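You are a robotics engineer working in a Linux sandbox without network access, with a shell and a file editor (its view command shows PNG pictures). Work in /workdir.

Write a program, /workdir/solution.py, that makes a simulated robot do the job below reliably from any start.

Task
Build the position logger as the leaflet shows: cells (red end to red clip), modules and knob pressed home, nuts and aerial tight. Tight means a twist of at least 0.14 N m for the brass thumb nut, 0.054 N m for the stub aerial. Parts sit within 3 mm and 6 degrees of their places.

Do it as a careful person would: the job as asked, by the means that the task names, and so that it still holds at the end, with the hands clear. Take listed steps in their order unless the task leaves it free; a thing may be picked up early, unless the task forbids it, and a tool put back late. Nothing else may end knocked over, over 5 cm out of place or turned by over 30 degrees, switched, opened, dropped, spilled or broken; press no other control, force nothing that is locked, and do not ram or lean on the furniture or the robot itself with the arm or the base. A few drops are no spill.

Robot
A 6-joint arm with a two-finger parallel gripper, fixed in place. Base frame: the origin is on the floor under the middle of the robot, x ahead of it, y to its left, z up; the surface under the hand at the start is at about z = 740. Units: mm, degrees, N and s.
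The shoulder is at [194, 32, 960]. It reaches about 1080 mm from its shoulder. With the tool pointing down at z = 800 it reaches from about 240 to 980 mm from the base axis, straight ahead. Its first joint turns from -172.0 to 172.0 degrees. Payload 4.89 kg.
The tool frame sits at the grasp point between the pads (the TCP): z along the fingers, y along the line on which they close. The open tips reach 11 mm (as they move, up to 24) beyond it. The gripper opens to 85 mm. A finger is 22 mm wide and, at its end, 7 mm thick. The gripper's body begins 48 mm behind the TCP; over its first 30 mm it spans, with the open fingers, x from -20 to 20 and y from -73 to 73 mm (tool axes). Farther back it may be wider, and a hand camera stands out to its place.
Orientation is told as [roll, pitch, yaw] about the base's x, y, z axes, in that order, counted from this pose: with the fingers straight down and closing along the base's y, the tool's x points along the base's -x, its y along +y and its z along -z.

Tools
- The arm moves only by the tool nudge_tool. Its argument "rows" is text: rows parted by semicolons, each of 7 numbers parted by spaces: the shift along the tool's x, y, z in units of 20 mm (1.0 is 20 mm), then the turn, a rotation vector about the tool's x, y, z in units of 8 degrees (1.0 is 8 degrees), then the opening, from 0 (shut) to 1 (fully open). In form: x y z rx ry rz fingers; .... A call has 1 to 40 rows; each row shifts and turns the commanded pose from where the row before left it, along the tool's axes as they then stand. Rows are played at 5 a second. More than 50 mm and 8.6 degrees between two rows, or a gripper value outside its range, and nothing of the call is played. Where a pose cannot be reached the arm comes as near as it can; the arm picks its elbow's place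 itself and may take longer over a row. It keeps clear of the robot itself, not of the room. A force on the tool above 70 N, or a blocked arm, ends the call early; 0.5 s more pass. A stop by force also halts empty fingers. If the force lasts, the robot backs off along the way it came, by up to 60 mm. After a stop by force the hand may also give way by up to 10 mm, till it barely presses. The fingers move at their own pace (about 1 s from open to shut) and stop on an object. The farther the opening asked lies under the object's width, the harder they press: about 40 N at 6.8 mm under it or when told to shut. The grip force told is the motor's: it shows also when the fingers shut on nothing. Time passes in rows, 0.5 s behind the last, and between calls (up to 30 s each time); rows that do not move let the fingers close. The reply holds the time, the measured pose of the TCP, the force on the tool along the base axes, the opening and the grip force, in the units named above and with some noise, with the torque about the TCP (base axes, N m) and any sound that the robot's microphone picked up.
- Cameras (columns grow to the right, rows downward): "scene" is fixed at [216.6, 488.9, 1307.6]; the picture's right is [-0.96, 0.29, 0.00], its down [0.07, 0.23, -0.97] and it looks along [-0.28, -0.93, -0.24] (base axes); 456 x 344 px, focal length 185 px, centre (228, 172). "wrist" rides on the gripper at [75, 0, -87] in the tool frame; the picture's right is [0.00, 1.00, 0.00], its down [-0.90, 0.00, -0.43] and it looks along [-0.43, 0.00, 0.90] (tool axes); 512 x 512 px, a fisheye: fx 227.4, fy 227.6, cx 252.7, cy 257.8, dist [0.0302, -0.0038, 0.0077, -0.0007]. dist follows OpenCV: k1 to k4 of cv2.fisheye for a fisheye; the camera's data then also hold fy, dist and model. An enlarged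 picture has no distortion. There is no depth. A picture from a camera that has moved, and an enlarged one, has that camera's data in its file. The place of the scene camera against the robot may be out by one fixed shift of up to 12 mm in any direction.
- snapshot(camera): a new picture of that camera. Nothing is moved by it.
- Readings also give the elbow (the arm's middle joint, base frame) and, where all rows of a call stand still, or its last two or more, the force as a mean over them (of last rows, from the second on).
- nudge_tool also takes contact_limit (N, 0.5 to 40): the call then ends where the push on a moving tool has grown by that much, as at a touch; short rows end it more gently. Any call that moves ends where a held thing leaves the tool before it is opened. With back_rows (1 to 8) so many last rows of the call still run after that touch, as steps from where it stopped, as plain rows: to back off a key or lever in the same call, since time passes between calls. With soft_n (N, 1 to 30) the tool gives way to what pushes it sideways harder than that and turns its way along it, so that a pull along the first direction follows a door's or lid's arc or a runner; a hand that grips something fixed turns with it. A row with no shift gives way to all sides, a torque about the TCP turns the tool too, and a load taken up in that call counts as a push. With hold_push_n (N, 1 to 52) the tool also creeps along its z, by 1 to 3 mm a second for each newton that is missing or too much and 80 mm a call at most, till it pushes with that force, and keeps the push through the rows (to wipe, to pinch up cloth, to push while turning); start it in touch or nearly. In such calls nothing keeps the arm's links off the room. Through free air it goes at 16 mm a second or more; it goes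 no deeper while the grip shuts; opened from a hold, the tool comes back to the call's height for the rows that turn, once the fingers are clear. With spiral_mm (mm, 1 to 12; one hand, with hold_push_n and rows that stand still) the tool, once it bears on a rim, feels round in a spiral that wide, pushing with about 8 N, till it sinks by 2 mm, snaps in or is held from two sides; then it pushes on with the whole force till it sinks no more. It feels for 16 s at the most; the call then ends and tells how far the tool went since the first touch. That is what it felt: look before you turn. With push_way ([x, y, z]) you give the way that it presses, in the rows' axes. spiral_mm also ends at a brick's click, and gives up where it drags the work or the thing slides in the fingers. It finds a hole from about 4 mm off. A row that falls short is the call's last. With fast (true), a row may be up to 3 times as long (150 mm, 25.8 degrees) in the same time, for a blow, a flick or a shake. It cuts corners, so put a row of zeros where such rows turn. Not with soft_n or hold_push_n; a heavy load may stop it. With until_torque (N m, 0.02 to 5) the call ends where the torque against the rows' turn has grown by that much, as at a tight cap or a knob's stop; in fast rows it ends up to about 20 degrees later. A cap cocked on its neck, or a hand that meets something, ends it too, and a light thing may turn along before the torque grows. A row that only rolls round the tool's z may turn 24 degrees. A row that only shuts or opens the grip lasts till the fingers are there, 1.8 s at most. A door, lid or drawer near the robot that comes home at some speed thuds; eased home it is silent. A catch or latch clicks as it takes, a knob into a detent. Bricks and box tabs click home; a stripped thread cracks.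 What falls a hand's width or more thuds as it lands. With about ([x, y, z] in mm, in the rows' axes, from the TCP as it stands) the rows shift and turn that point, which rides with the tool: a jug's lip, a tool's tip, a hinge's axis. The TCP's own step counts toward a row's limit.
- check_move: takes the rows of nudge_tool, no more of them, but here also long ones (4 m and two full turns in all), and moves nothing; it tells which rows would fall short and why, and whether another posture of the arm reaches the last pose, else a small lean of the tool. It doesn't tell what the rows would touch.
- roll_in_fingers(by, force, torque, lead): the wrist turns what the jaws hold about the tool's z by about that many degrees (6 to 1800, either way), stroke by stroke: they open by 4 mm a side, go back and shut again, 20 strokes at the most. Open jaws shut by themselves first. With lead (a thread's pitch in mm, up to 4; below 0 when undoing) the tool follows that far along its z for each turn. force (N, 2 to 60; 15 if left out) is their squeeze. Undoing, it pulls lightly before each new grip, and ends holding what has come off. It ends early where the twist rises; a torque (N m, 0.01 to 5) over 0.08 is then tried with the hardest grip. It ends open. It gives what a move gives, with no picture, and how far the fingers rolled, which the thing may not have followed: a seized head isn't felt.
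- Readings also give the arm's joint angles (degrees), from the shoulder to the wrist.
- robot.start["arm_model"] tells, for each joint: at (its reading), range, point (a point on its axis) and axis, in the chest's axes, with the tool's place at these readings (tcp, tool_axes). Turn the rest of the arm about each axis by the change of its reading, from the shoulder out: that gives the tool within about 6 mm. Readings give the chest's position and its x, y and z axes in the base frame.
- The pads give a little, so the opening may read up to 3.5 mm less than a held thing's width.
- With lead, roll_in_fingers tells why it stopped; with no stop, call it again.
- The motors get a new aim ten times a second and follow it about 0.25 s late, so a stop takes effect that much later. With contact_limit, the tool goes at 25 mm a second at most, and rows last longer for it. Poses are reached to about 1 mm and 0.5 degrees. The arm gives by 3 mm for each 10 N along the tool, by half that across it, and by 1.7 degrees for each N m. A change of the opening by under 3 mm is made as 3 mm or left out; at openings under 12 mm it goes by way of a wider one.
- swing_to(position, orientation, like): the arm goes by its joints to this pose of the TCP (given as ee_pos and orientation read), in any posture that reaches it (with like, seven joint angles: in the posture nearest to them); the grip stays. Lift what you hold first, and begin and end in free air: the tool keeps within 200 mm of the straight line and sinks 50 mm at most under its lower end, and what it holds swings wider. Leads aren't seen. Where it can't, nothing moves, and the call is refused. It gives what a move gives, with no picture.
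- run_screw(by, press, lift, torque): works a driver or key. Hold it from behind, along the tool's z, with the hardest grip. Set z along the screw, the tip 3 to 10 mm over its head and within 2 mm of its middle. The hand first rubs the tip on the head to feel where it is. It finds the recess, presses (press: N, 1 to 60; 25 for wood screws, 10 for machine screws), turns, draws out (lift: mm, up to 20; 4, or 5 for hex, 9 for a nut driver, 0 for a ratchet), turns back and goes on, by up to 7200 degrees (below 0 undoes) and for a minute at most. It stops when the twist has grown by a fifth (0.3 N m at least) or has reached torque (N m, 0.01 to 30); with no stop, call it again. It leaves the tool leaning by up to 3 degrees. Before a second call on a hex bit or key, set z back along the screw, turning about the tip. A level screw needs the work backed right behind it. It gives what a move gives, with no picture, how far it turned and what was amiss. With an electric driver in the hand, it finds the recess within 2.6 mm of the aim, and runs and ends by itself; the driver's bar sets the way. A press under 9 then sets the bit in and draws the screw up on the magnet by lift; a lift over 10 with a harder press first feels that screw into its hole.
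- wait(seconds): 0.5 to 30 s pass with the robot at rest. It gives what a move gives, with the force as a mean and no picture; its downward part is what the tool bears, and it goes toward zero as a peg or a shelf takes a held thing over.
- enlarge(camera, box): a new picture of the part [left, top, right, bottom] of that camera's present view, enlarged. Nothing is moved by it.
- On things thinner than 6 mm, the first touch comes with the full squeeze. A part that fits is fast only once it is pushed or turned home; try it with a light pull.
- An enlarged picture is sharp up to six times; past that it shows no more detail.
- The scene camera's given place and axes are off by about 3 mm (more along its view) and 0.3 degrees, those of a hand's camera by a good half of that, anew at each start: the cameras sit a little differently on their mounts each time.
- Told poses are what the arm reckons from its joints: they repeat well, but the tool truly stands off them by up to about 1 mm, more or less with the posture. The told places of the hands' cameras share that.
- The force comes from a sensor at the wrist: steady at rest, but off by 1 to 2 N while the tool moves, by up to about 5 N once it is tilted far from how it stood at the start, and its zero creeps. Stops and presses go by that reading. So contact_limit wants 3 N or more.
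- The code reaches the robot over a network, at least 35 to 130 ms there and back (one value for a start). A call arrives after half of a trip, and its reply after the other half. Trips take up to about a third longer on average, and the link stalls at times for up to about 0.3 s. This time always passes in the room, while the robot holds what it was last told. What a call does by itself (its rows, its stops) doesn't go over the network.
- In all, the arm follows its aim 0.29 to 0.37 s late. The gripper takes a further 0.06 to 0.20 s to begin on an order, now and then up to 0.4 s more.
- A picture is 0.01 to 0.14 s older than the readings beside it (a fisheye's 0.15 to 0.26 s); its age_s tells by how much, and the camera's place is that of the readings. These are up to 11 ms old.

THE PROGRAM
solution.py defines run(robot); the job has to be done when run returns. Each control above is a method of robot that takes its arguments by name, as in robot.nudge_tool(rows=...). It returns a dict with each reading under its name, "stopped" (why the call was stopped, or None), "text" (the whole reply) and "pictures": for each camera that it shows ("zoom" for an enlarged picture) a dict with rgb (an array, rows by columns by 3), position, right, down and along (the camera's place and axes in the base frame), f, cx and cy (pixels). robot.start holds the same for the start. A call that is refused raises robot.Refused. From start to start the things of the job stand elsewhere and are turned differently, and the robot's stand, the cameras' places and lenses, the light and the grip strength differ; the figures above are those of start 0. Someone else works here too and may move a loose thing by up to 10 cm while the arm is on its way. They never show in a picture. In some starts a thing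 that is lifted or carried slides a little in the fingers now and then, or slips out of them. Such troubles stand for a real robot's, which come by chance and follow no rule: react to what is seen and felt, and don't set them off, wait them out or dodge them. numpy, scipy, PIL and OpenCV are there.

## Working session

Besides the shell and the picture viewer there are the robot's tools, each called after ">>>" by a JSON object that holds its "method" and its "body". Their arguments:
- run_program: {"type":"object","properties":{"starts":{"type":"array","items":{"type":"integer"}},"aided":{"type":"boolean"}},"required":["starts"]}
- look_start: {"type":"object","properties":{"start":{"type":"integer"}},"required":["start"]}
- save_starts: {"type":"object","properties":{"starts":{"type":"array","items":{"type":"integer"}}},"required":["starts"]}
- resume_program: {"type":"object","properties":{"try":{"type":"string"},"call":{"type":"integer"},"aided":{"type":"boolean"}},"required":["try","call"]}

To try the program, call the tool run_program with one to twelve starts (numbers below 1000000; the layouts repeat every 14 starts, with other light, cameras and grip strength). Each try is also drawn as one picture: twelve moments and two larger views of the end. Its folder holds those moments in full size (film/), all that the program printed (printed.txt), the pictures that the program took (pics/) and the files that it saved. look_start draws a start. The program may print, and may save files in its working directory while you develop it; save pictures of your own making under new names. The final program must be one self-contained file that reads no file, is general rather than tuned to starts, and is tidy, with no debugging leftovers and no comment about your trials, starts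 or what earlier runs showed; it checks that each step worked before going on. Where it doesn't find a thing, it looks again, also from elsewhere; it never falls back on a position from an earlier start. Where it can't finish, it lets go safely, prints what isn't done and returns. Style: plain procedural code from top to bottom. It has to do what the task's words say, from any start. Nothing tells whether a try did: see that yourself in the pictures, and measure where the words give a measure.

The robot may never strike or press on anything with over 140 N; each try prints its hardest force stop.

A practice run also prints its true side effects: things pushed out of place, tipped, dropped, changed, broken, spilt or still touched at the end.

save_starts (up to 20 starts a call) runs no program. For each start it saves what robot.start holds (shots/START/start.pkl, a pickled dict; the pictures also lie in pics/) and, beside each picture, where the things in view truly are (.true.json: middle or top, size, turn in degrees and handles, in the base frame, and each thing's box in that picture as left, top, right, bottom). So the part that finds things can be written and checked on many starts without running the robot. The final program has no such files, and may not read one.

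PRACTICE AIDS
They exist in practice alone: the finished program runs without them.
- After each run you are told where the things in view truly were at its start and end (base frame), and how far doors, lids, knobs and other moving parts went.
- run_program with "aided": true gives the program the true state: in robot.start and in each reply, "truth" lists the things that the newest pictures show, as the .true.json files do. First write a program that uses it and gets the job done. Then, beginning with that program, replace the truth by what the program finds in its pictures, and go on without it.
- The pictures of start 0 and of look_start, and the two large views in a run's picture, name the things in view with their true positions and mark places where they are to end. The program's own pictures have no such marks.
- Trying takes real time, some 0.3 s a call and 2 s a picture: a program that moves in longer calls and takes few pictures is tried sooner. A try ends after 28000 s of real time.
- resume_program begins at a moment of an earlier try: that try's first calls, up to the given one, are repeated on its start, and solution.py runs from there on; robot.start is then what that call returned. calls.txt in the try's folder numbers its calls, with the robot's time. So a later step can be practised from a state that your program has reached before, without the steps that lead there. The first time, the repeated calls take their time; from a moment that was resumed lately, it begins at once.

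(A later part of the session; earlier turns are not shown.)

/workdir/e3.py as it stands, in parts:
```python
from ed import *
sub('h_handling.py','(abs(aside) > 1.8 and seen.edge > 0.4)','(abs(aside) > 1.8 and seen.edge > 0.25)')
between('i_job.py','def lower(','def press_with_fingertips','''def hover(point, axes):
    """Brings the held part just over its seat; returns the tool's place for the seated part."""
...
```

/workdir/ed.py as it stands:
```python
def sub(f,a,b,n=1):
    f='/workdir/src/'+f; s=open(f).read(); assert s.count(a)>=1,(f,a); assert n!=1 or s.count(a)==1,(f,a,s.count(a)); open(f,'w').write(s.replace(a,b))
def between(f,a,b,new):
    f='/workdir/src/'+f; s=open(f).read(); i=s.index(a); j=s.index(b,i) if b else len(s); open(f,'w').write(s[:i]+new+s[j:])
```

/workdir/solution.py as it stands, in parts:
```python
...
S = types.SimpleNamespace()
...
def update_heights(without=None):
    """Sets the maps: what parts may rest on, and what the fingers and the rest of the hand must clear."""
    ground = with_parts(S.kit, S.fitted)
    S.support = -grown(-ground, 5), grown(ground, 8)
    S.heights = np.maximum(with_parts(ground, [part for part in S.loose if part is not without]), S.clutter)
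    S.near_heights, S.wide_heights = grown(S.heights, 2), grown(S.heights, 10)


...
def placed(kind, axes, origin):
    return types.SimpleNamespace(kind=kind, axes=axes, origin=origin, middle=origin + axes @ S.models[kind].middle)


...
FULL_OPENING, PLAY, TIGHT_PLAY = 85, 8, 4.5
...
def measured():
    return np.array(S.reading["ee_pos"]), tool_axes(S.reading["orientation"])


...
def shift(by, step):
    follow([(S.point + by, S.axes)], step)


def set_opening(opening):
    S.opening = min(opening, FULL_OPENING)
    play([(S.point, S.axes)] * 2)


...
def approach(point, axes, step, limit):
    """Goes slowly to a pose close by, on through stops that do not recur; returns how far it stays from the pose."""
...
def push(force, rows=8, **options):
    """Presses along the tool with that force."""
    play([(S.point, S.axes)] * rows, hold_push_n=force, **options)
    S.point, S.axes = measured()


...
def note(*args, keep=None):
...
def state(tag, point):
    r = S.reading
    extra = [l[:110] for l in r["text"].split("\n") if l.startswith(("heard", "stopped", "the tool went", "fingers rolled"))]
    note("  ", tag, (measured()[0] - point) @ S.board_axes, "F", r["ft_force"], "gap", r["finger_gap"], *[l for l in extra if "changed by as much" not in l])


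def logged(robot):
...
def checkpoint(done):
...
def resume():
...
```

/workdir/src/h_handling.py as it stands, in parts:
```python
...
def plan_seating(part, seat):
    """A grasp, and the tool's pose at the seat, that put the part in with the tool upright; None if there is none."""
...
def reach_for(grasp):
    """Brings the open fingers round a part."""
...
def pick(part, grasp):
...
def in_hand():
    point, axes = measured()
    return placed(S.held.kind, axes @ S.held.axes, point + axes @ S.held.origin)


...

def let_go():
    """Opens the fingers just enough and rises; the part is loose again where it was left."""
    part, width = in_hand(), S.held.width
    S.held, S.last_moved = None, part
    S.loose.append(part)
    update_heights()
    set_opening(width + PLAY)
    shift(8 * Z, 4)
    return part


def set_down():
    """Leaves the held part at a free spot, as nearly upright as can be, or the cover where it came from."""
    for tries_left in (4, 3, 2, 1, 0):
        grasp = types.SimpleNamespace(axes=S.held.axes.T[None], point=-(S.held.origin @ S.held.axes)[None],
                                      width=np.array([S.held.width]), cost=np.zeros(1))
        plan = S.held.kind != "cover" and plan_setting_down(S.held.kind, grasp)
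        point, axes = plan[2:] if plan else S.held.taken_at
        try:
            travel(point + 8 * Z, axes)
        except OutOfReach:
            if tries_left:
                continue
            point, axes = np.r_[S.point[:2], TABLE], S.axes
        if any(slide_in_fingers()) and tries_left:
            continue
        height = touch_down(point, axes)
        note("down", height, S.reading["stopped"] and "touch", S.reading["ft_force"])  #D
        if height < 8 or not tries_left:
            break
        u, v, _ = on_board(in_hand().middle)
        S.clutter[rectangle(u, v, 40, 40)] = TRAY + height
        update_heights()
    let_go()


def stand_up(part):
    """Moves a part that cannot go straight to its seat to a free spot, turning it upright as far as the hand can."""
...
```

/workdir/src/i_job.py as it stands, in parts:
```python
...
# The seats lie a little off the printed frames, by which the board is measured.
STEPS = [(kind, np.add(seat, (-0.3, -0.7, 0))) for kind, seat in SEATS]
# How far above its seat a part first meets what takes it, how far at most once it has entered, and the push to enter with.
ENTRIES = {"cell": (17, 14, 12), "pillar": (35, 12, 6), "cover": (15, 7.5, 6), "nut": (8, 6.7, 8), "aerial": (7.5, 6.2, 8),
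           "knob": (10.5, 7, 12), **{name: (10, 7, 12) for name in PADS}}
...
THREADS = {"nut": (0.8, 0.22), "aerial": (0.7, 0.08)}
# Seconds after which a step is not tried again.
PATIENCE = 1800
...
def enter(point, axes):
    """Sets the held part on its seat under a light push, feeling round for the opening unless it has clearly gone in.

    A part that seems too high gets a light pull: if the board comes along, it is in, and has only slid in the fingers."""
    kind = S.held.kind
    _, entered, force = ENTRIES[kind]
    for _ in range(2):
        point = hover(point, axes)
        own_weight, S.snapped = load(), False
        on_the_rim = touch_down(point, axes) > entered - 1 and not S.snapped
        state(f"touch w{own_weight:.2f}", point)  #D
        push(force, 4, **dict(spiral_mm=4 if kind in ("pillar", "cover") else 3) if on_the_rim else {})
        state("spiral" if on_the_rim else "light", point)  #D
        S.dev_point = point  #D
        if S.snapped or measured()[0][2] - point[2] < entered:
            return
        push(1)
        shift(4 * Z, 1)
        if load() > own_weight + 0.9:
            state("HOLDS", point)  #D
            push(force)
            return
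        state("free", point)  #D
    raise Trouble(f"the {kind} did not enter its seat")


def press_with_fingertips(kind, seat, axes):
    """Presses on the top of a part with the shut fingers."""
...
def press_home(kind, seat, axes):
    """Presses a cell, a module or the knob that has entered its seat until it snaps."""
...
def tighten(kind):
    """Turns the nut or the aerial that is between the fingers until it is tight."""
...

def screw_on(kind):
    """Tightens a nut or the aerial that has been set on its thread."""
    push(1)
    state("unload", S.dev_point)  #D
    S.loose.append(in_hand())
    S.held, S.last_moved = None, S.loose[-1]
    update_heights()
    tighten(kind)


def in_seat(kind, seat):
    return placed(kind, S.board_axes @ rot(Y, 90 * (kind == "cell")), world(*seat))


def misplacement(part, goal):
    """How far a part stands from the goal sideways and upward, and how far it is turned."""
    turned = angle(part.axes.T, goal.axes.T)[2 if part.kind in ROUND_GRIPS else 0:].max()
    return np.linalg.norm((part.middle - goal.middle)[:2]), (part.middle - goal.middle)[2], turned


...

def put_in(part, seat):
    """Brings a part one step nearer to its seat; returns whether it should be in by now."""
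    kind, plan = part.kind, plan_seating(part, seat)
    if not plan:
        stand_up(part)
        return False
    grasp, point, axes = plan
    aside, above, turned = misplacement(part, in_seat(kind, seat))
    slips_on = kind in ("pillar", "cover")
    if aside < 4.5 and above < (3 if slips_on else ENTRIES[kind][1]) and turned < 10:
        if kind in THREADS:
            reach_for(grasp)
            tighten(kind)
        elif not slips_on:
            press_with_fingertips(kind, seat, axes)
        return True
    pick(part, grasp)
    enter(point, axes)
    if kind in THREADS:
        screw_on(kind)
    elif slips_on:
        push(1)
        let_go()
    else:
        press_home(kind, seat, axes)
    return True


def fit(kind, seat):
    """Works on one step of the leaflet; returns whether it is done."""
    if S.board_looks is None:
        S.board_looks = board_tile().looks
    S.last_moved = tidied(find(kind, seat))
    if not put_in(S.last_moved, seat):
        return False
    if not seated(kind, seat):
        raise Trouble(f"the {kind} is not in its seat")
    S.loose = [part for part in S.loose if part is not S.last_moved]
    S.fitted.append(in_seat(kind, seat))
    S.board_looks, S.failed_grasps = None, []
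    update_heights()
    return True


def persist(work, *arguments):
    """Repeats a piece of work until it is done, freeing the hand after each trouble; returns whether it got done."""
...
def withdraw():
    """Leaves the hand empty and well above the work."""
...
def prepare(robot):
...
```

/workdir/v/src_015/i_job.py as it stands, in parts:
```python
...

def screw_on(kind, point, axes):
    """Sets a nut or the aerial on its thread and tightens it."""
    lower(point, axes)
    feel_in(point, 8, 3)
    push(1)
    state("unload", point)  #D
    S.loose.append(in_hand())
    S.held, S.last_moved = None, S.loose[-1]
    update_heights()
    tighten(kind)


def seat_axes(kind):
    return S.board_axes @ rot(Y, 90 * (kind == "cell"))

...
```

>>> {"method": "resume_program", "body": {"try": "018_start12", "call": 1249}}

```text
start 12: the program ran to its end; ended at 2464 s after 52 calls; force stops 0; side effects: none; picture: runs/020_start12/film.png
truly, at the start (base frame, mm): white pillar middle [66.0, 709.0, 762.0], turned -145.0 degrees; white pillar middle [99.0, 643.0, 745.0], turned -45.0 degrees; white pillar middle [279.0, 557.0, 762.0], turned 3.0 degrees; white pillar middle [366.0, 416.0, 762.0], turned 72.0 degrees; clear cover middle [134.0, 849.0, 774.0], turned 45.0 degrees; yellow lithium cell middle [194.0, 703.0, 759.0], turned -45.0 degrees; yellow lithium cell middle [161.0, 670.0, 759.0], turned 135.0 degrees; controller module middle [481.0, 435.0, 752.0], turned -20.0 degrees; compass module middle [499.0, 734.0, 747.0], turned -145.0 degrees; receiver module middle [443.0, 638.0, 758.0], turned -17.0 degrees; radio module middle [577.0, 515.0, 747.0], turned -116.0 degrees; charger module middle [536.0, 676.0, 747.0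], turned 159.0 degrees; screen module middle [454.0, 530.0, 757.0], turned -59.0 degrees; encoder module middle [423.0, 470.0, 759.0], turned -99.0 degrees; brass thumb nut middle [173.0, 604.0, 757.0], turned 57.0 degrees; brass thumb nut middle [129.0, 629.0, 749.0], turned -133.0 degrees
truly, at the end (base frame, mm): white pillar middle [349.0, 626.0, 772.0], turned 144.0 degrees; white pillar middle [434.0, 711.0, 772.0], turned 135.0 degrees; white pillar middle [300.0, 845.0, 772.0], turned -116.0 degrees; white pillar middle [215.0, 759.0, 772.0], turned 40.0 degrees; clear cover middle [324.0, 735.0, 796.0], turned -45.0 degrees; yellow lithium cell middle [328.0, 797.0, 771.0], turned -45.0 degrees; yellow lithium cell middle [387.0, 738.0, 771.0], turned -45.0 degrees; controller module middle [285.0, 778.0, 767.0], turned -45.0 degrees; compass module middle [319.0, 744.0, 766.0], turned -45.0 degrees; receiver module middle [343.0, 720.0, 768.0], turned -45.0 degrees; radio module middle [369.0, 694.0, 767.0], turned -44.0 degrees; charger module middle [251.0, 744.0, 767.0], turned -45.0 degrees; screen module middle [286.0, 708.0, 766.0], turned -45.0 degrees; encoder module middle [324.0, 671.0, 779.0], turned -45.0 degrees; brass thumb nut middle [434.0, 710.0, 793.0], turned -6.0 degrees; brass thumb nut middle [215.0, 760.0, 793.0], turned 20.0 degrees
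time: 2222.2
ee_pos: [214.3, 759.3, 825.3]
orientation: [0.4, -0.6, 75.0]
ft_force: [-0.6, -0.1, 0.0]
mean force: [-0.64, -0.12, -0.04]
ft_torque: [-0.01, -0.11, 0.04]
finger_gap: 18.8
gripper_force: 44.5
joint angles: [68.4, 47.4, 0.0, 70.1, 118.1, 89.6, -6.6]
elbow: [169.1, 292.8, 1248.2]
chest position: [-0.1, -0.0, 959.9]
chest axes: [[1.0, 0.0, 0.0], [0.0, 1.0, 0.0], [0.0, 0.0, 1.0]]
```

```bash
cd /workdir && cat runs/020_start12/out.txt; grep -n "STEP 17" -A25 runs/018_start12/out.txt | cut -c1-220
```

```text
1190 2224s contact 0.10 
1191 2226s contact 0.20 
1192 2228s contact -0.00 
1193 2231s contact 0.10 
1195 2234s lifted 5.80 
1196 2236s lifted 6.00 
1197 2239s lifted 5.90 
1198 2241s lifted 5.60 
1199 2243s    down [0. 0. 0.] F [-0.4, -2.8, 6.1] gap 19.20 
1201 2311s roll [-94.53 -61.27 824.2 ] 29.30 ['fingers rolled: 1060.0'] 
1202 2378s roll [-95.45 -61.48 823.2 ] 29.50 ['fingers rolled: 900.0'] 
1203 2378s !! roll_in_fingers the grip shut on nothing [] [-94.03 -61.05 824.7 ] [-0.1, 0.5, 1.0] 0.00 
1203 2419s roll [-94.03 -61.05 824.7 ] 0.00 ['fingers rolled: 202.0', 'stopped: the grip shut on nothing'] 
1203 2419s TR the nut did not come tight 
1213 2429s seated nut [-0.09  0.1  -0.42] turned 2.92 edge 0.50 col 2.21 snap False [o001]
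1213 2429s seated True 
1214 2432s free -0.40 
1215 2434s free -0.40 
1216 2436s free -0.50 
1217 2438s free -0.20 
1218 2440s free -0.50 
1219 2442s free -0.40 
1220 2444s free -0.70 
1221 2447s free -0.50 
1230 2455s seated cover [-0.09 -0.79 -0.36] turned 3.10 edge 0.57 col 1.44 snap False [o002]
1230 2455s seated True 
1239 2463s seated pillar [-0.14 -0.61 -0.45] turned 2.16 edge 0.26 col -0.74 snap False [o003]
1239 2463s seated False 
229:1188 2124s STEP 17 nut real 2826 
230-1200 2139s identify [ -63.4  -214.2   748.81] nut [ -63.5 -214.2  748.9] tilt 54 s708 e0.51 c2.07 lead 178 [o080]
231-1200 2139s set down: tilt 0.00 lean -30.00 room 3.15 at [-135. -155.  750.] 
232-1200 2139s pick lean 24.32 width 19.10 opening 27.10 cost 3.91 grasp [-11.56   0.    29.51] 
233-1209 2155s gap 19.20 F [-0.2, -1.8, -0.3] 
234-1210 2157s set down: tilt 0.00 lean -30.00 room 2.74 at [-135. -155.  750.] 
235-1213 2162s in hand nut slide 0.53 y 0.28 turn -1.76 edge 0.44 gap 19.20 [o081]
236-1214 2168s down 0.48 touch [0.9, -2.4, 0.3] 
237-1226 2181s identify [-135.33 -154.21  757.55] nut [-135.9 -154.1  757.1] tilt 1 s727 e0.53 c2.24 lead 135 [o082]
238-1226 2181s pick lean 0.00 width 19.10 opening 27.10 cost 1.40 grasp [ 0.    0.   28.61] 
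239-1236 2194s gap 20.40 F [-0.5, 0.4, 0.2] 
240-1240 2200s in hand nut slide 3.67 y 0.31 turn 3.56 edge 0.33 gap 20.00 [o083]
241-1247 2210s    touch [ 0.06 -0.   11.19] F [-0.2, -0.4, 0.2] gap 20.00 
242-1248 2215s    spiral [ 1.12 -0.5  10.79] F [-0.8, -0.3, 0.8] gap 19.20 the tool went since the first touch: [0.3, -1.1, -0.5] stopped in row 4: it sank and bears again, or is held from two sides; the commanded pose i
243-1252 2219s in hand nut slide 3.31 y 0.30 turn 5.64 edge 0.32 gap 18.80 [o084]
244-1257 2226s    touch [-0.01 -0.35 10.99] F [0.8, -0.5, 0.8] gap 19.20 
245-1258 2232s    spiral [ 0.84 -0.5  10.69] F [-0.4, -0.6, 1.0] gap 18.80 the tool went since the first touch: [0.5, -0.6, -0.2] stopped in row 4: it sank and bears again, or is held from two sides; the commanded pose i
246-1259 2235s TROUBLE the nut did not enter its seat 
247-1260 2236s set down: tilt 0.00 lean 0.00 room 4.86 at [-135. -155.  750.] 
248-1262 2236s !! nudge_tool stopped in row 5: the held thing left the tool; the commanded pose is now the measured one ['heard: thud, thud'] [-132.22 -147.28  811.3 ] [0.5, 0.7, 0.1] 0.00 
249-1262 2238s TROUBLE the part left the fingers 
250-1321 2298s identify [-221.31 -136.7   757.99] nut [-209.2 -138.1  760.2] tilt 129 s-556 e0.12 c-1.89 lead -556 [o085]
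251-1330 2308s identify [-119.59  -56.95  757.93] nut [-112.7  -62.2  759. ] tilt 94 s-535 e0.09 c-1.85 lead -535 [o086]
252-1339 2316s identify [-205.52  -35.42  757.89] nut [-205.   -37.4  759.3] tilt 90 s602 e0.41 c2.08 lead 602 [o087]
253-1339 2316s survey 3 [] 
254-1348 2326s identify [-204.95  -37.45  759.35] nut [-205.1  -37.3  759.3] tilt 90 s606 e0.41 c2.08 lead 156 [o088]
```

```bash
cd /workdir && cat src/g_survey.py
```

```text
# ---------------------------------------------------------------- finding the board and the loose parts
PICTURE_LEVEL = np.where(rectangle(*TRAY_OUTLINE), TRAY, TABLE) + 3


def locate_board():
    """Finds the board, looking round if need be, and calibrates the hand's camera on it."""
    picture = S.lens
    for turn in (0, 80, 160, -80, -160):
        if turn:
            joints = posture(S.point, S.axes)[0]
            axes = axes_at(np.r_[joints[0], 0, 90, 90, 90, turn])
            follow([(S.point, axes_at(joints + (posture(S.point, axes)[0] - joints) * s)) for s in np.linspace(0, 1, 41)[1:]], 45, 4)
            picture = act("snapshot", camera="wrist")["pictures"]["wrist"]
        score, x, y, yaw = match_board(calibrated(picture), SHOULDER, 1100, 6, range(0, 360, 15))
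        note("board", score, x, y, yaw)  #D
        if score < 0.25 or not 250 < np.hypot(x - SHOULDER[0], y) < 1000:
            continue
        set_board(x, y, 0, heading(np.array([x, y]) - SHOULDER[:2]) - 90)
        view = calibrated(look(world(0, -30, TRAY), 380, S.board[3] + 90, 15, 330))
        score, x, y, yaw = match_board(view, (x, y), 120, 3, range(0, 360, 6))
        note("board", score, x, y, yaw)  #D
        if score < 0.5:
            continue
        set_board(x, y, 0, yaw)
        pictures = [look(world(u, v, BOARD), 270, yaw + 90 + side, lean, 135, 10) for u, v, side, lean in
                    ((0, -15, 0, 0), (0, -15, -80, 25), (-90, -15, 0, 12), (0, -15, 0, 35), (0, -90, 0, 12), (90, -15, 0, 12),
                     (0, -15, 80, 25), (0, -15, 150, 10))]
        view = calibrated(pictures[0])
        _, x, y, yaw = match_board(view, (x, y), 15, 1.5, yaw + np.arange(-6, 6.1))
        set_board(x, y, 0, yaw)
        share = fit_board(pictures, True)
        note("board", share, S.board, S.mount)  #D
        if share > 0.3:
            tray = sample(view["rgb"], project(view, world(*np.mgrid[-20:130:3, -130:-90:3], TRAY)))
            grey = np.median(tray.reshape(-1, 3), 0)
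            S.white_balance = grey.mean() / grey
            return True
    raise Trouble("the board was not found")


def flattened(view):
    """The view laid onto the height maps' grid: its chromas and brightness, and where it is valid."""
    pixels = project(view, world(GRID_U, GRID_V, PICTURE_LEVEL))
    rgb = cv2.GaussianBlur(sample(balanced(view["rgb"]), pixels), (0, 0), 0.7)
    valid = clear_of_fingers(view, pixels) & (GRID_V > TABLE_FRONT + 5)
    return np.dstack([chroma(rgb), np.log(rgb.max(-1) + 20)]), valid


def foreground(looks, valid):
    """Where something other than the table, the tray and its holders shows."""
    tray = rectangle(*TRAY_OUTLINE)
    hue, light = looks[..., :2], looks[..., 2]
    coloured, dark = np.ones_like(valid), light < 4.5
    for area, usual, spread in ((tray, (0, 0), 0.19), (~tray, TABLE_HUE, 0.22)):
        alike = valid & area & (np.linalg.norm(hue - usual, axis=-1) < 0.25) & (light > 4.7)
        usual = np.median(hue[alike], 0) if alike.sum() > 500 else usual
        coloured &= (np.linalg.norm(hue - usual, axis=-1) > spread) | ~grown(area, 6)
    black = dark & (np.linalg.norm(hue, axis=-1) < 0.45)
    bright = (light - cv2.medianBlur((light * 40).astype(np.uint8), 31) / 40 > 0.17) & ~grown(~valid, 8)
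    found = (coloured | black | bright) & valid & ~S.board_area & ~(dark & grown((S.kit > TRAY) & tray, 5))
    rim = grown(tray, 9) & grown(~tray, 13)
    return np.where(rim, grown(~grown(~(grown(found, 1)), 4), 3), found)


def outline_in(view, part):
    """The cells of the grid that a part hides in this view."""
    eye, corners = on_board(view["eye"]), on_board(S.models[part.kind].corners @ part.axes.T + part.origin)
    shadows = [eye + (corners - eye) * (eye[2] - level) / (eye[2] - corners[:, 2:]) for level in (TABLE, TRAY + 3)]
    hull = cv2.convexHull(np.column_stack(cells_of(np.concatenate(shadows))[::-1]).astype(np.int32))
    return grown(cv2.fillConvexPoly(np.zeros(GRID_U.shape, np.uint8), hull, 1), 5) > 0


def spots_in(tile):
    """The patches of a tile's foreground, each with how unfit it is to aim at and its middle."""
    solid = cv2.morphologyEx(tile.found.astype(np.uint8), cv2.MORPH_CLOSE, np.ones((3, 3)))
    solid = cv2.morphologyEx(solid, cv2.MORPH_OPEN, np.ones((3, 3)))
    count, labels, stats, middles = cv2.connectedComponentsWithStats(solid)
    cut = np.unique(labels[tile.rim])
    spots = []
    for i in range(1, count):
        if 40 < stats[i, cv2.CC_STAT_AREA] < 4000:
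            u, v = middles[i] - [460, 400]
            foot = world(u, v, PICTURE_LEVEL[cells_of(np.array([u, v]))])
            sight = unit(tile.view["eye"] - foot)
            ray = foot + np.arange(60)[:, None] * sight
            unfit = angle(sight, Z) + 50 * (i in cut) + 1500 / stats[i, cv2.CC_STAT_AREA]
            spots.append((unfit, ray[(height_over(S.support[0], ray) > 7).argmax()]))
    return spots


def take_tile(u, v):
    view = calibrated(look(world(u, v, TRAY), 290, S.board[3] + 90, 12, 137, 25))
    looks, valid = flattened(view)
    return types.SimpleNamespace(view=view, looks=looks, valid=valid, found=foreground(looks, valid), rim=grown(~valid, 2))


def board_tile():
    """A tile whose foreground is what has come onto the board since the last part was fitted."""
    tile, square = take_tile(0, -10), np.ones((3, 3))
    before = tile.looks if S.board_looks is None else S.board_looks
    change = np.maximum(tile.looks - cv2.dilate(before, square), cv2.erode(before, square) - tile.looks).max(-1)
    tile.found = (change > 0.2) & tile.valid & grown(S.board_area, 15)
    return tile


def clutter_heights(tiles):
    """Slopes that rise over the big things beside the tray, and over what was not seen behind it."""
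    seen = np.any([tile.valid for tile in tiles], 0)
    big = np.any([grown(~grown(~tile.found, 14), 18) & tile.found for tile in tiles], 0) & ~rectangle(*TRAY_OUTLINE)
    unknown = ~seen & ((GRID_V > LEAFLET_FOOT) | (GRID_U > 340) & (GRID_V > 0))
    strays = np.any([tile.found for tile in tiles], 0)
    labels = cv2.connectedComponents((strays | unknown).astype(np.uint8))[1]
    area = np.isin(labels, np.unique(labels[unknown | big])) & (labels > 0)
    depth = cv2.distanceTransform(area.astype(np.uint8), cv2.DIST_L2, 5)
    return np.where(area, np.minimum(TABLE + 15 + 1.2 * depth, np.where(GRID_U > 340, 800, 1020)), 0).astype(np.float32)


def handle_of(cover):
    return placed("handle", cover.axes, cover.origin + cover.axes @ [*HANDLE, 0])


def measure_cover(handle):
    """The cover's pose, given its handle's: wide views tell which way round it lies, and how it is turned."""
    views = close_views(handle.middle, 150, 290)
    planar = np.eye(6)[[0, 1, 2, 5]]
    level = rot(Z, heading(handle.axes[:, 0])) if handle.axes[2, 2] > 0.998 else handle.axes
    twins = [refine("cover", views, turn, handle.middle - turn @ [*HANDLE, 0], planar) for turn in (level, level @ rot(Z, 180))]
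    cover = max(twins, key=lambda pose: pose.edge)
    note("cover twins", [(round(t.score), round(t.edge, 2)) for t in twins], (handle.middle - cover.middle) @ cover.axes, keep=(views, cover))  #D
    origin = handle.middle - cover.axes @ (S.models["handle"].middle + [*HANDLE, 0])
    return placed("cover", cover.axes, origin) if cover.edge > 0.18 else None


def identify(middle, kinds, thorough):
    """Looks closely at a place; returns the part of one of these kinds that lies there, if any."""
    views = close_views(middle, 44 if len(kinds) > 1 or kinds[0] in ("cell", "aerial", "cover") else 40)
    poses = [measure("handle" if kind == "cover" else kind, views, middle, thorough) for kind in kinds]
    pose = max(poses, key=lambda pose: pose.score)
    note("identify", on_board(middle), describe(pose), keep=(views, pose))  #D
    if not convincing(pose):
        return None
    if pose.kind == "handle":
        return measure_cover(pose)
    return pose


def is_new(part):
    return part and all(np.linalg.norm(part.middle - other.middle) > 7 for other in S.loose + S.fitted)


def missing_kinds():
    have = [part.kind for part in S.loose + S.fitted]
    return [kind for kind in dict.fromkeys(S.kinds) if have.count(kind) < S.kinds.count(kind)]


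def survey():
    """Looks over the board, the tray and the table round it until every part is known.

    A second pass looks from other places, and at what lies on the loose cover as well."""
    for second, (columns, rows) in enumerate(((range(-220, 341, 140), (-200, -65, 70)), (range(-330, 421, 125), (110, -10, -130, -230)))):
        board, tiles = board_tile(), []
        for u, v in [(u, v) for i, v in enumerate(rows) for u in columns[::(-1)**i]]:
            with suppress(OutOfReach):
                tiles.append(take_tile(u, v))
        S.loose = [part for part in S.loose if any((tile.found & outline_in(tile.view, part)).sum() > 40 for tile in tiles + [board])]
        explained, tried = S.loose + S.fitted, []
        while True:
            for part in explained:
                shape = handle_of(part) if second and part.kind == "cover" else part
                for tile in tiles + [board] * any(part is other for other in S.loose):
                    tile.found &= ~outline_in(tile.view, shape)
            spots = [(unfit, middle) for tile in tiles + [board] for unfit, middle in spots_in(tile)
                     if all(np.linalg.norm(middle - other) > 12 for other in tried)]
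            if not spots or not missing_kinds() or len(tried) > 40:
                break
            tried.append(min(spots, key=lambda spot: spot[0])[1])
            explained = []
            with suppress(OutOfReach):
                part = identify(tried[-1], missing_kinds(), False)
                explained = [part] if is_new(part) else []
            S.loose += explained
        S.clutter = clutter_heights(tiles)
        update_heights()
        note("survey", len(tried), missing_kinds(), keep=(tiles,))  #D
        if not missing_kinds():
            break
    S.survey_due = False


def aim_at(part):
    return handle_of(part).middle + 6 * Z if part.kind == "cover" else part.middle


def find(kind, seat):
    """A loose part of this kind, freshly measured: one at the seat, last moved or on the board, else an upright one near it."""
    for _ in range(3):
        if S.survey_due:
            survey()
        S.survey_due = True
        known = [part for part in S.loose if part.kind == kind]
        if not known:
            continue
        old = min(known, key=lambda part: (np.linalg.norm(part.middle - world(*seat)) > 60, part is not S.last_moved,
                                           not S.board_area[cells_of(on_board(part.middle))], part.axes[2, 2] < 0.9,
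                                           np.linalg.norm(part.middle - S.board_origin)))
        part = identify(aim_at(old), [kind], True)
        if part and np.linalg.norm(part.middle - old.middle) > 12:
            part = identify(aim_at(part), [kind], True)
        S.loose = [other for other in S.loose if other is not old]
        if is_new(part):
            S.loose.append(part)
            S.survey_due = False
            update_heights()
            return part
    raise Trouble(f"no {kind} was found")
```

```bash
cd /workdir && cat src/d_models.py src/e_fit.py
```

```text
# ---------------------------------------------------------------- what the parts look like
# Each paint's plain colour, then how it shows in shade, in glare and lit by the blue table.
PAINTS = {
    "teal": ((4, 135, 125), (3, 80, 75), (110, 185, 175), (0, 80, 115)),
    "blue": ((0, 78, 175), (0, 35, 95), (70, 130, 215), (0, 50, 140)),
    "red": ((190, 28, 7), (95, 15, 5), (250, 120, 110), (85, 5, 25)),
    "yellow": ((208, 162, 5), (130, 100, 4), (245, 210, 90), (100, 110, 10)),
    "lemon": ((225, 194, 29), (120, 105, 15), (255, 240, 100), (140, 150, 30)),
    "purple": ((106, 27, 153), (55, 10, 85), (165, 110, 205), (45, 15, 130)),
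    "white": ((225, 214, 203), (160, 148, 137), (255, 250, 245), (240, 225, 205)),
    "shaded": ((153, 145, 133), (80, 76, 66), (245, 232, 218), (90, 105, 120)),
    "tan": ((206, 162, 125), (106, 81, 55), (245, 200, 165), (130, 120, 110)),
    "black": ((20, 16, 10), (2, 1, 2), (75, 70, 62), (3, 28, 50)),
    "hole": ((40, 32, 18), (0, 0, 0), (106, 96, 78), (60, 20, 0)),
    "rim": ((135, 126, 78), (59, 57, 29), (217, 201, 137), (70, 90, 80)),
    "metal": ((160, 152, 142), (75, 73, 68), (250, 245, 245), (70, 110, 150)),
    "brass": ((163, 121, 12), (90, 68, 4), (254, 204, 79), (55, 70, 8)),
    "clear": ((120, 135, 138), (150, 150, 150), (60, 65, 68), (70, 120, 90)),
    "glare": ((254, 210, 110), (250, 190, 50), (255, 240, 220), (255, 225, 180)),
}


def box(x, y, z0, z1, width, depth, top, side=None, bottom=None, turn=0):
    corners = np.array([[1, -1], [1, 1], [-1, 1], [-1, -1]]) * [width / 2, depth / 2]
    return corners @ rot(Z, turn)[:2, :2].T + [x, y], z0, z1, top, side or top, bottom or side or top


def rod(x, y, z0, z1, diameter, top, side=None, bottom=None, facets=20):
    corners = rot(Z, np.arange(facets) * 360 / facets)[:, :2, 0] * diameter / 2 * 1.006
    return corners + [x, y], z0, z1, top, side or top, bottom or side or top


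def module(name, plug, label, *fittings):
    _, _, width, depth, colour = PADS[name]
    solids = [box(0, 0, 10.3, 12, width, depth, colour, "rim", colour), box(0, 0, 0, 10.3, plug, 5.8, "black"),
              box(0, -3.3, 0.8, 8.8, 3.5, 0.9, "black"), *fittings]
    return solids + [box(0, 2.2 - depth / 2, 12, 12.02, label, 2.6, colour + " white")] * (label > 0)


def bore(length, diameter):
    return [rod(0, 0, length, length + 0.02, diameter, "hole"), rod(0, 0, -0.02, 0, diameter, "hole")]


SOLIDS = {
    "radio": module("radio", 15.3, 11.4, box(-1, 2, 12, 14.5, 16.1, 13.1, "metal"), rod(10, 6, 12, 13.5, 2.3, "brass")),
    "receiver": module("receiver", 17.8, 0, box(0, 0, 12, 16, 22, 22, "tan"), box(0, 0, 16, 16.02, 18, 18, "white")),
    "compass": module("compass", 12.8, 14.3, box(0, 2.5, 12, 12.7, 4.2, 4.2, "black"), box(6, 7, 12, 12.8, 1.6, 2.8, "black")),
    "controller": module("controller", 25.5, 24.7, box(-20.6, 0, 12, 14.7, 6.4, 7.3, "metal"),
                         box(2, 2, 12, 12.7, 6.8, 6.8, "black", turn=45),
                         box(-9, 3, 12, 13.4, 3.2, 4.2, "metal black"), box(14, 3, 12, 13.4, 3.2, 4.2, "metal black")),
    "encoder": module("encoder", 20.3, 17.9, box(0, 0, 12, 18.4, 12, 12, "metal"), rod(0, 0, 18.4, 22.2, 7, "metal"),
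                      rod(0, 0, 22.2, 39, 6, "metal")),
    "screen": module("screen", 22.9, 14.7, box(0, 2, 12, 13.6, 34, 23, "black black metal", "black"),
                     box(0, -8.5, 13.6, 13.62, 15, 2, "brass")),
    "charger": module("charger", 15.3, 16.4, box(0, 9.7, 12, 14.6, 7.2, 6, "metal"), box(0, 0, 12, 13.3, 5, 4, "black")),
    "cell": [rod(0, 0, 0, 56.8, 18.2, "lemon", "lemon", "metal"), rod(0, 0, 56.8, 64.4, 18.3, "red")],
    "pillar": [rod(0, 0, 0, 24, 10.5, "white", "shaded", "white"), *bore(24, 5.5)],
    "nut": [rod(0, 0, 5, 14, 19.1, "brass glare", "brass", "brass glare", facets=24), rod(0, 0, 0, 5, 10.3, "brass glare"), *bore(14, 4.6)],
    "knob": [rod(0, 0, 0, 16, 17.2, "black"), rod(0, 0, 16, 16.02, 13.8, "metal white")],
    "aerial": [rod(0, 0, 0, 12, 13.5, "brass glare", "brass"), rod(0, 0, 12, 27, 12.5, "black"), rod(0, 0, 27, 57, 9, "black")],
    "handle": [box(0, 0, 14.5, 23.5, 59.5, 13.5, "black"), box(-24, 0, 3, 14.5, 9.5, 9.5, "black"), box(24, 0, 3, 14.5, 9.5, 9.5, "black")],
    "cover": [box(0, 0, 0, 3, 210, 140, "clear"), box(*HANDLE, 14.5, 23.5, 59.5, 13.5, "black"),
              rod(*AERIAL_POST, 3, 3.02, 11, "clear"), rod(*PADS["encoder"][:2], 3, 3.02, 9, "clear"),
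              *(rod(u, v, 3, 3.02, 6, "clear") for u, v in STUDS)],
}


def directions(count):
    """Unit vectors spread evenly over the sphere."""
    z = np.linspace(1, -1, count)
    turn = np.arange(count) * np.pi * (3 - np.sqrt(5))
    return np.stack([np.sqrt(1 - z * z) * np.cos(turn), np.sqrt(1 - z * z) * np.sin(turn), z], 1)


def build_model(solids):
    """Sample points on the faces and edges of a set of prisms."""
    rng = np.random.default_rng(0)
    faces, edges, hulls = [], [], []
    for corners, z0, z1, top, side, bottom in solids:
        low, high = (np.c_[corners, np.full(len(corners), z)] for z in (z0, z1))
        sides = np.roll(low, -1, 0) - low
        outward = unit(np.cross(sides, Z))
        hulls.append((np.r_[outward, [Z, -Z]], np.r_[(outward * low).sum(1), z1, -z0]))
        patches = [(ring.mean(0), ring[i] - ring.mean(0), sides[i], 0.5, normal, paint)
                   for ring, normal, paint in ((high, Z, top), (low, -Z, bottom)) for i in range(len(low))]
        lines = []
        for i in range(len(low)):
            if z1 - z0 > 0.5:
                patches.append((low[i], sides[i], (z1 - z0) * Z, 1, outward[i], side))
                lines += [(high[i], sides[i], outward[i], Z, False), (low[i], sides[i], outward[i], -Z, False),
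                          (low[i], (z1 - z0) * Z, outward[i], outward[i - 1], len(low) == 20)]
            else:
                lines.append((high[i], sides[i], Z, Z, False) if z0 > 0 else (low[i], sides[i], -Z, -Z, False))
        for start, a, b, share, normal, paint in patches:
            area = np.linalg.norm(np.cross(a, b)) * share
            count = int(area / (1.5 if paint != "clear" else 12) + rng.random())
            s, t = (np.arange(count) + rng.random()) / max(count, 1), (np.arange(count) * 0.618034 + rng.random()) % 1
            s, t = (s, t) if share == 1 else (np.sqrt(s), np.sqrt(s) * t)
            faces += [(start + i * a + j * b, normal, paint) for i, j in zip(s, t)]
        for start, line, first, second, smooth in lines:
            count = int(np.linalg.norm(line) / 0.7 + rng.random())
            edges += [(start + (i + 0.5) / count * line, unit(line), first, second, smooth) for i in range(count)]
    corners = np.concatenate([np.c_[s[0], np.full(len(s[0]), z)] for s in solids for z in s[1:3]])
    model = types.SimpleNamespace(hulls=hulls, corners=corners, middle=Z * corners[:, 2].max() / 2, round=len(solids[0][0]) > 4)
    model.radius = np.linalg.norm(corners - model.middle, axis=1).max()
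    model.points, model.normals, paints = map(np.array, zip(*faces))
    model.paints, model.paint = np.unique(paints, return_inverse=True)
    model.edges, model.tangents, model.first, model.second, model.smooth = map(np.array, zip(*edges))
    model.sights = directions(300)
    model.faces_seen, model.edges_seen = map(np.array, zip(*(visible(model, d) for d in model.sights)))
    return model


def visible(model, sight):
    """How much of each face sample, and which edge samples, show from the direction sight."""
    first, second = model.first @ sight > 0, model.second @ sight > 0
    weights = np.r_[np.maximum(model.normals @ sight, 0), np.where(model.smooth, first ^ second, first | second)]
    front = np.flatnonzero(weights)
    starts = np.r_[model.points + 0.005 * model.normals, model.edges + 0.05 * (model.first + model.second)][front]
    for normals, levels in model.hulls:
        rate = normals @ sight + 1e-9
        reach = (levels - starts @ normals.T) / rate
        weights[front[np.maximum(reach[:, rate < 0].max(1), 0) < reach[:, rate > 0].min(1)]] = 0
    weights = weights.astype(np.float32)
    return weights[:len(model.points)], weights[len(model.points):] * np.linalg.norm(np.cross(model.tangents, sight), axis=1)


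def colour_bins(rgb):
    """Index of each colour in a table over two chromas and the brightness."""
    light = np.log(rgb.max(-1).astype(np.float32) + 20)
    cells = np.concatenate([chroma(rgb) * 12 + 28, (light[..., None] - 3) * 7], -1)
    return np.ravel_multi_index(np.moveaxis(cells.astype(int), -1, 0), (56, 56, 20), mode="clip")


def colour_table(rgb, blur):
    counts = np.bincount(colour_bins(rgb).ravel(), minlength=56 * 56 * 20).reshape(56, 56, 20)
    return ndimage.gaussian_filter((counts / counts.sum()).astype(np.float32), blur).ravel()


def paint_table(palette):
    """How likely each colour is on a paint: blends of its plain colour with one of the others."""
    rng = np.random.default_rng(0)
    plain, others = np.array(palette[0]), rng.choice(palette[1:], 20000)
    rgb = (plain + (others - plain) * rng.random((20000, 1))**1.5) * rng.uniform(0.82, 1.18, (20000, 1))
    return colour_table(np.minimum(rgb, 255), 0.9)


# ---------------------------------------------------------------- measuring a part's pose
TABLE_HUE = (-0.45, 0.3)


def balanced(rgb):
    """Colours as they would be with a neutral tray of brightness 150."""
    rgb = rgb * S.white_balance
    return np.minimum(rgb * (150 / max(np.median(rgb.max(-1)), 100)), 255).astype(np.float32)


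def clear_of_fingers(view, pixels):
    x, y = np.moveaxis((pixels - [view["cx"], view["cy"]]) / view["f"], -1, 0)
    return inside(pixels) & ((y < 0.135) | (abs(x) < 0.23) & (y < 0.42))


def evidence(view, model, middle, span, masked=True):
    """A patch of the view round middle: how well each spot suits each paint, and its edges."""
    if "colours" not in view:
        view["colours"] = balanced(view["rgb"])
    along = unit(middle - view["eye"])
    right = unit(np.cross(view["axes"][1], along))
    axes = np.array([right, np.cross(along, right), along])
    distance = np.linalg.norm(middle - view["eye"])
    step = max(0.25, distance / view["f"] * 0.8)
    offsets = np.arange(-int(span / step), int(span / step) + 1) * step
    pixels = project(view, middle + offsets[:, None] * axes[0] + offsets[:, None, None] * axes[1])
    valid = clear_of_fingers(view, pixels) if masked else inside(pixels)
    valid[[0, -1]] = valid[:, [0, -1]] = False
    rgb = sample(view["colours"], pixels)

    whole = view["colours"][::4, ::4]
    far = np.linalg.norm(np.moveaxis(np.mgrid[:512:4, :512:4][::-1], 0, -1) - project(view, middle), axis=-1)
    around = whole[far > min((model.radius + 2) * view["f"] / distance, 230)]
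    hues = chroma(around)
    bare = (around.max(-1) > 95) & (np.minimum(np.linalg.norm(hues, axis=-1), np.linalg.norm(hues - TABLE_HUE, axis=-1)) < 0.3)
    background, ground = (colour_table(np.concatenate([c, c, c * 0.75, c * 0.5]), 0.7) + 3e-6
                          for c in (around, np.r_[around[bare], [[150, 150, 150]]]))
    bins = colour_bins(rgb)
    likelihoods = [np.mean([S.paints[p] for p in mix.split()], 0) for mix in model.paints]
    ratios = [np.maximum(like / background, np.minimum(like / ground, 3)) for like in likelihoods]
    layers = [np.clip(np.log(ratio + 0.1), -2, 2.5).astype(np.float32)[bins] for ratio in ratios]

    logs = cv2.GaussianBlur(np.log(rgb + 30), (0, 0), 0.8)
    gx, gy = (cv2.Sobel(logs, cv2.CV_32F, *order) / 8 for order in ((1, 0), (0, 1)))
    cos, sin = (gx * gx - gy * gy).sum(-1), (2 * gx * gy).sum(-1)
    power = np.hypot(cos, sin) + 1e-9
    strength = power / (cv2.dilate(power, np.ones((5, 5))) + 0.002)
    layers += [cos / power * strength, sin / power * strength]
    solid = cv2.erode(valid.astype(np.uint8), np.ones((5, 5)))
    return types.SimpleNamespace(eye=view["eye"], axes=axes, f=distance / step, step=step, size=len(offsets),
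                                 layers=np.array(layers) * solid, cover=valid.mean())


def blurred(patch, blur):
    """The patch's layers as one flat array, softened over blur mm."""
    layers = np.array([cv2.GaussianBlur(layer, (0, 0), blur / patch.step) for layer in patch.layers])
    layers[-2:] *= np.hypot(1, blur / patch.step)
    layers[-2:] /= np.maximum(np.hypot(*layers[-2:]), 1)
    return layers.ravel()


def scorer(model, patches, blur, thin, near=None):
    """A function that scores many poses of the model's middle against the patches.

    It uses one in thin of the samples. With near, they show as they do in that pose."""
    maps = [blurred(patch, blur) for patch in patches]
    exact = [near and visible(model, unit(patch.eye - near[1]) @ near[0]) for patch in patches]

    def score(axes, middles, parts=False):
        total = np.zeros((4, len(axes)))
        for patch, flat, seen in zip(patches, maps, exact):
            if seen:
                faces, edges = (np.flatnonzero(weights)[::thin] for weights in seen)
                face_weights, edge_weights = seen[0][faces], seen[1][edges]
            else:
                faces = edges = slice(None, None, thin)
                sight = (np.einsum("hi,hij->hj", patch.eye - middles, axes) @ model.sights.T).argmax(1)
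                face_weights, edge_weights = model.faces_seen[:, faces][sight], model.edges_seen[:, edges][sight]
            turn = (patch.axes @ axes).astype(np.float32).transpose(1, 0, 2)
            shift = ((middles - patch.eye) @ patch.axes.T).astype(np.float32).T[..., None]

            def spots(points):
                x, y, z = turn @ (points - model.middle).T.astype(np.float32) + shift
                column, row = (np.clip(a / z * np.float32(patch.f) + patch.size / 2, 0, patch.size - 1).astype(np.int32) for a in (x, y))
                return row * patch.size + column

            area = patch.size**2
            total[0] += (flat[spots(model.points[faces]) + model.paint[faces] * area] * face_weights).sum(1)
            tx, ty = turn[:2] @ model.tangents[edges].T.astype(np.float32)
            at = spots(model.edges[edges]) + len(model.paints) * area
            match = (flat[at] * (ty * ty - tx * tx) - flat[at + area] * 2 * tx * ty) / (tx * tx + ty * ty + 1e-6)
            total[1] += (match * edge_weights).sum(1)
            total[2] += face_weights.sum(-1)
            total[3] += edge_weights.sum(-1)
        return total if parts else (total[0] + 4 * (total[1] - 0.25 * total[3])) * thin / len(patches)

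    return score


def climb(model, score, axes, middles, spread, rounds, children, freedom=np.eye(6)):
    """Improves many poses at once by trying small random changes along the rows of freedom."""
    rng = np.random.default_rng(len(axes))
    best = score(axes, middles)
    for size in np.geomspace(spread, spread / 3, rounds):
        steps = rng.normal(size=(len(axes), children, len(freedom))) * size @ freedom
        turns = Rotation.from_rotvec(steps[..., 3:].reshape(-1, 3) * 1.5 / model.radius).as_matrix()
        new_axes = turns.reshape(len(axes), children, 3, 3) @ axes[:, None]
        new_middles = middles[:, None] + steps[..., :3]
        scores = score(new_axes.reshape(-1, 3, 3), new_middles.reshape(-1, 3)).reshape(len(axes), children)
        pick = np.arange(len(axes)), scores.argmax(1)
        gain = scores[pick] > best
        axes = np.where(gain[:, None, None], new_axes[pick], axes)
        middles = np.where(gain[:, None], new_middles[pick], middles)
        best = np.maximum(best, scores[pick])
    order = np.argsort(-best)
    return axes[order], middles[order], best[order]


def distinct(model, axes, middles, count):
    """The first count poses that differ from each other."""
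    kept = []
    columns = slice(2, 3) if model.round else slice(0, 3)
    for i in range(len(axes)):
        if all(abs(axes[i] - axes[j])[:, columns].max() > 0.25 or np.linalg.norm(middles[i] - middles[j]) > 4 for j in kept):
            kept.append(i)
        if len(kept) == count:
            break
    return axes[kept], middles[kept]


def polish(model, patches, axes, middle, freedom=np.eye(6)):
    """The exact pose near a rough one, by a cloud of trials that shrinks round the best."""
    rng = np.random.default_rng(1)
    spread = np.eye(len(freedom)) * 0.6
    for blur, thin in ((0.6, 3), (0.3, 2)):
        score = scorer(model, patches, blur, thin, (axes, middle))
        for _ in range(7):
            trials = rng.normal(size=(90, len(freedom))) @ spread
            steps = trials @ freedom
            turns = Rotation.from_rotvec(steps[:, 3:] * 1.5 / model.radius).as_matrix()
            best = np.argsort(-score(turns @ axes, middle + steps[:, :3]))[:15]
            step = steps[best].mean(0)
            axes, middle = Rotation.from_rotvec(step[3:] * 1.5 / model.radius).as_matrix() @ axes, middle + step[:3]
            spread = np.linalg.cholesky(0.6 * trials[best].T @ trials[best] / 15 + 0.3 * spread.T @ spread).T
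    score = scorer(model, patches, 0.3, 1, (axes, middle))
    colour, edge, area, length = score(axes[None], middle[None], True)[:, 0]
    return types.SimpleNamespace(axes=axes, middle=middle, origin=middle - axes @ model.middle, colour=colour / area,
                                 edge=edge / length, score=score(axes[None], middle[None])[0])


def frames(ups):
    """Rotations whose z axes are ups, with level y axes."""
    level = unit(np.cross(Z, ups) + 1e-6 * Y)
    return np.stack([np.cross(level, ups), level, ups], -1)


def resting(model, score):
    """The score with a penalty for poses that sink into the ground or float above it."""
    def total(axes, middles):
        corners = (model.corners[::1 + 2 * model.round] - model.middle) @ axes.transpose(0, 2, 1) + middles[:, None]
        sunk, afloat = (height_over(heights, corners).min(1) for heights in S.support)
        return score(axes, middles) - 20 * np.maximum(-sunk - 1.5, 0) - 8 * np.clip(afloat - 1.5, 0, 5)

    return total


def face_the_dot(pose, views):
    """Turns the receiver, whose top is otherwise square, so that its solder dot is in its place."""
    disc = np.array([[1.5 + x, 1 + y, 16.1] for x in np.linspace(-1.2, 1.2, 13) for y in np.linspace(-1.2, 1.2, 13) if np.hypot(x, y) < 1.25])
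    twins = pose.axes @ rot(Z, [0, 90, 180, 270])
    spots = disc @ twins.transpose(0, 2, 1) + pose.origin
    contrast = sum(sample(view["rgb"].mean(-1), project(view, spots)).std(1) for view in views)
    pose.axes = twins[contrast.argmax()]
    pose.lead = 100 * (contrast.max() / np.sort(contrast)[-2] - 1)


def measure(kind, views, middle, thorough=True):
    """The pose of a part of this kind near middle that suits the views best."""
    model = S.models[kind]
    patches = [evidence(view, model, middle, model.radius + 14) for view in views]
    axes = frames(directions(200 if model.round else 110))
    if not model.round:
        axes = (axes[:, None] @ rot(Z, np.arange(0, 360, 15))).reshape(-1, 3, 3)

    grid = middle + np.mgrid[-10:11:2, -10:11:2, -10:11:2].reshape(3, -1).T
    weight = 0
    for patch in patches:
        like = cv2.GaussianBlur(np.maximum(patch.layers[:-2].max(0), 0), (0, 0), model.radius / 2.5 / patch.step)
        local = (grid - patch.eye) @ patch.axes.T
        weight = weight + sample(like, local[:, :2] / local[:, 2:] * patch.f + patch.size // 2)
    starts = np.array([grid[weight.argmax()], middle])
    if model.round:
        starts = np.r_[starts, starts[0] + 4 * directions(12), starts[0] + model.radius / 2 * directions(8)]
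    sights = (np.einsum("vi,hij->hvj", [unit(p.eye - middle) for p in patches], axes) @ model.sights.T).argmax(-1)
    centres = model.faces_seen @ (model.points - model.middle) / model.faces_seen.sum(1, keepdims=True)
    middles = (starts[:, None] - np.einsum("hij,hj->hi", axes, centres[sights].mean(1))).reshape(-1, 3)
    axes = np.tile(axes, (len(starts), 1, 1))

    score = resting(model, scorer(model, patches, 1.5, len(model.points) // 150 | 1))
    order = np.argsort(-score(axes, middles))[:160 if thorough else 50]
    axes, middles, _ = climb(model, score, axes[order], middles[order], 2.0, 7, 8)
    score = resting(model, scorer(model, patches, 0.8, len(model.points) // 300 | 1))
    axes, middles, _ = climb(model, score, *distinct(model, axes, middles, 16 if thorough else 6), 1.2, 8, 20)
    if model.round:
        twins, pivot = rot(X, [0, 180]), model.middle
    else:
        twins, pivot = np.r_[rot(Z, [0, 90, 180, 270]), rot(Z, [0, 90, 180, 270]) @ rot(X, 180)], 11.2 * Z
    shifts = (twins - np.eye(3)) @ (model.middle - pivot) @ axes[0].T
    axes, middles = np.r_[axes[:4], axes[0] @ twins], np.r_[middles[:4], middles[0] + shifts]
    axes, middles, _ = climb(model, score, axes, middles, 0.8, 6, 20)
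    poses = [polish(model, patches, *pose) for pose in zip(*distinct(model, axes, middles, 4 if thorough else 1))]
    for pose in poses:
        pose.score += resting(model, lambda *_: 0)(pose.axes[None], pose.middle[None])[0]
    poses.sort(key=lambda pose: -pose.score)
    rivals = [p.score for p in poses if abs(p.axes - poses[0].axes)[:, 2 if model.round else 0].max() > 0.6]
    poses[0].kind, poses[0].lead = kind, poses[0].score - max(rivals, default=0)
    if kind == "receiver" and poses[0].axes[2, 2] > 0.9:
        face_the_dot(poses[0], views)
    return poses[0]




def refine(kind, views, axes, middle, freedom=np.eye(6), masked=True):
    """The pose of a part that is known to stand within a few mm of this one."""
    model = S.models[kind]
    patches = [evidence(view, model, middle, model.radius + 12, masked) for view in views]
    score = scorer(model, patches, 1.0, len(model.points) // 400 | 1)
    found = climb(model, score, np.tile(axes, (10, 1, 1)), np.tile(middle, (10, 1)), 2.5, 8, 16, freedom)
    pose = polish(model, patches, found[0][0], found[1][0], freedom)
    pose.kind = kind
    return pose


def placed(kind, axes, origin):
    return types.SimpleNamespace(kind=kind, axes=axes, origin=origin, middle=origin + axes @ S.models[kind].middle)


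def convincing(pose):
    return pose.edge > 0.36 and pose.colour > 0.1 and pose.score > 150
```

```bash
cd /workdir && cat ed.py && cat > e4.py <<'EOF'
from ed import *
sub('i_job.py','(-0.3, -0.7, 0)','(-0.2, -0.4, 0)')
between('i_job.py','def screw_on(kind):','def in_seat(','''def screw_on(kind, point, axes):
    """Tightens a nut or the aerial that has been set on its thread, taking it lower first if it has slid out of the fingers."""
    push(1)
    state("unload", S.dev_point)  #D
    width, too_high = S.held.width, S.point[2] - point[2] - ENTRIES[kind][1]
    release()
    if too_high > 0:
        set_opening(width + PLAY)
        approach(S.point - (too_high + 1.5) * Z, axes, 2, 5)
        state("lower", point)  #D
    tighten(kind)


''')
between('h_handling.py','def let_go():','def set_down():','''def release():
    """Counts the held part as loose again, where it is now."""
    S.last_moved, S.held = in_hand(), None
    S.loose.append(S.last_moved)
    update_heights()


def let_go():
    """Opens the fingers just enough and rises."""
    width = S.held.width
    release()
    set_opening(width + PLAY)
    shift(8 * Z, 4)


''')
between('i_job.py','def put_in(part, seat):','def fit(kind, seat):','''def has_entered(part, seat):
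    """Whether a loose part already stands some way in its seat. What screws on stays upright there only if it has taken."""
    aside, above, turned = misplacement(part, in_seat(part.kind, seat))
    return aside < 4.5 and turned < 10 and (part.kind in THREADS or above < (3 if part.kind in SLIP_ON else ENTRIES[part.kind][1]))


def put_in(part, seat):
    """Brings a part one step nearer to its seat; returns whether it should be in by now."""
    kind, plan = part.kind, plan_seating(part, seat)
    if not plan:
        stand_up(part)
        return False
    grasp, point, axes = plan
    if has_entered(part, seat):
        note("has entered")  #D
        if kind in THREADS:
            reach_for(grasp)
            tighten(kind)
        elif kind not in SLIP_ON:
            press_with_fingertips(kind, seat, axes)
        return True
    pick(part, grasp)
    enter(point, axes)
    if kind in THREADS:
        screw_on(kind, point, axes)
    elif kind in SLIP_ON:
        push(1)
        let_go()
    else:
        press_home(kind, seat, axes)
    return True


''')
sub('i_job.py','''# Seconds after which''','''SLIP_ON = ("pillar", "cover")
# Seconds after which''')
sub('i_job.py','spiral_mm=4 if kind in ("pillar", "cover") else 3','spiral_mm=4 if kind in SLIP_ON else 3')
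sub('i_job.py','own_weight + 0.9','own_weight + 1.3')
EOF
python e4.py && grep -n "let_go()" src/*.py && python build.py 'RESUME=("018_start12",17)' && cat >> solution.py <<'EOF'

real_run = run
def run(robot):
    robot = logged(robot)
    robot.start["pictures"]["wrist"] = robot.snapshot(camera="wrist")["pictures"]["wrist"]
    prepare(robot); done = resume()
    S.point, S.axes = measured(); S.opening = 0
    S.loose = [p for p in S.loose if p.kind != "nut"]
    S.held = placed("nut", np.diag([-1.0, 1, -1]), np.array([0, 0, 30.0])); S.held.width = 19.1
    let_go()
    while done < len(STEPS) and checkpoint(done) and persist(fit, *STEPS[done]):
        done += 1
    withdraw()
    note("END", done)
EOF
python undefined.py
```

```text
def sub(f,a,b,n=1):
    f='/workdir/src/'+f; s=open(f).read(); assert s.count(a)>=1,(f,a); assert n!=1 or s.count(a)==1,(f,a,s.count(a)); open(f,'w').write(s.replace(a,b))
def between(f,a,b,new):
    f='/workdir/src/'+f; s=open(f).read(); i=s.index(a); j=s.index(b,i) if b else len(s); open(f,'w').write(s[:i]+new+s[j:])
src/h_handling.py:226:def let_go():
src/h_handling.py:256:    let_go()
src/i_job.py:90:    let_go()
src/i_job.py:171:        let_go()
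1667 lines
undefined []
unused ['real_run']
logged unused locals {'Refused', 'start', 'self'}
S never set set() S never read set()
```

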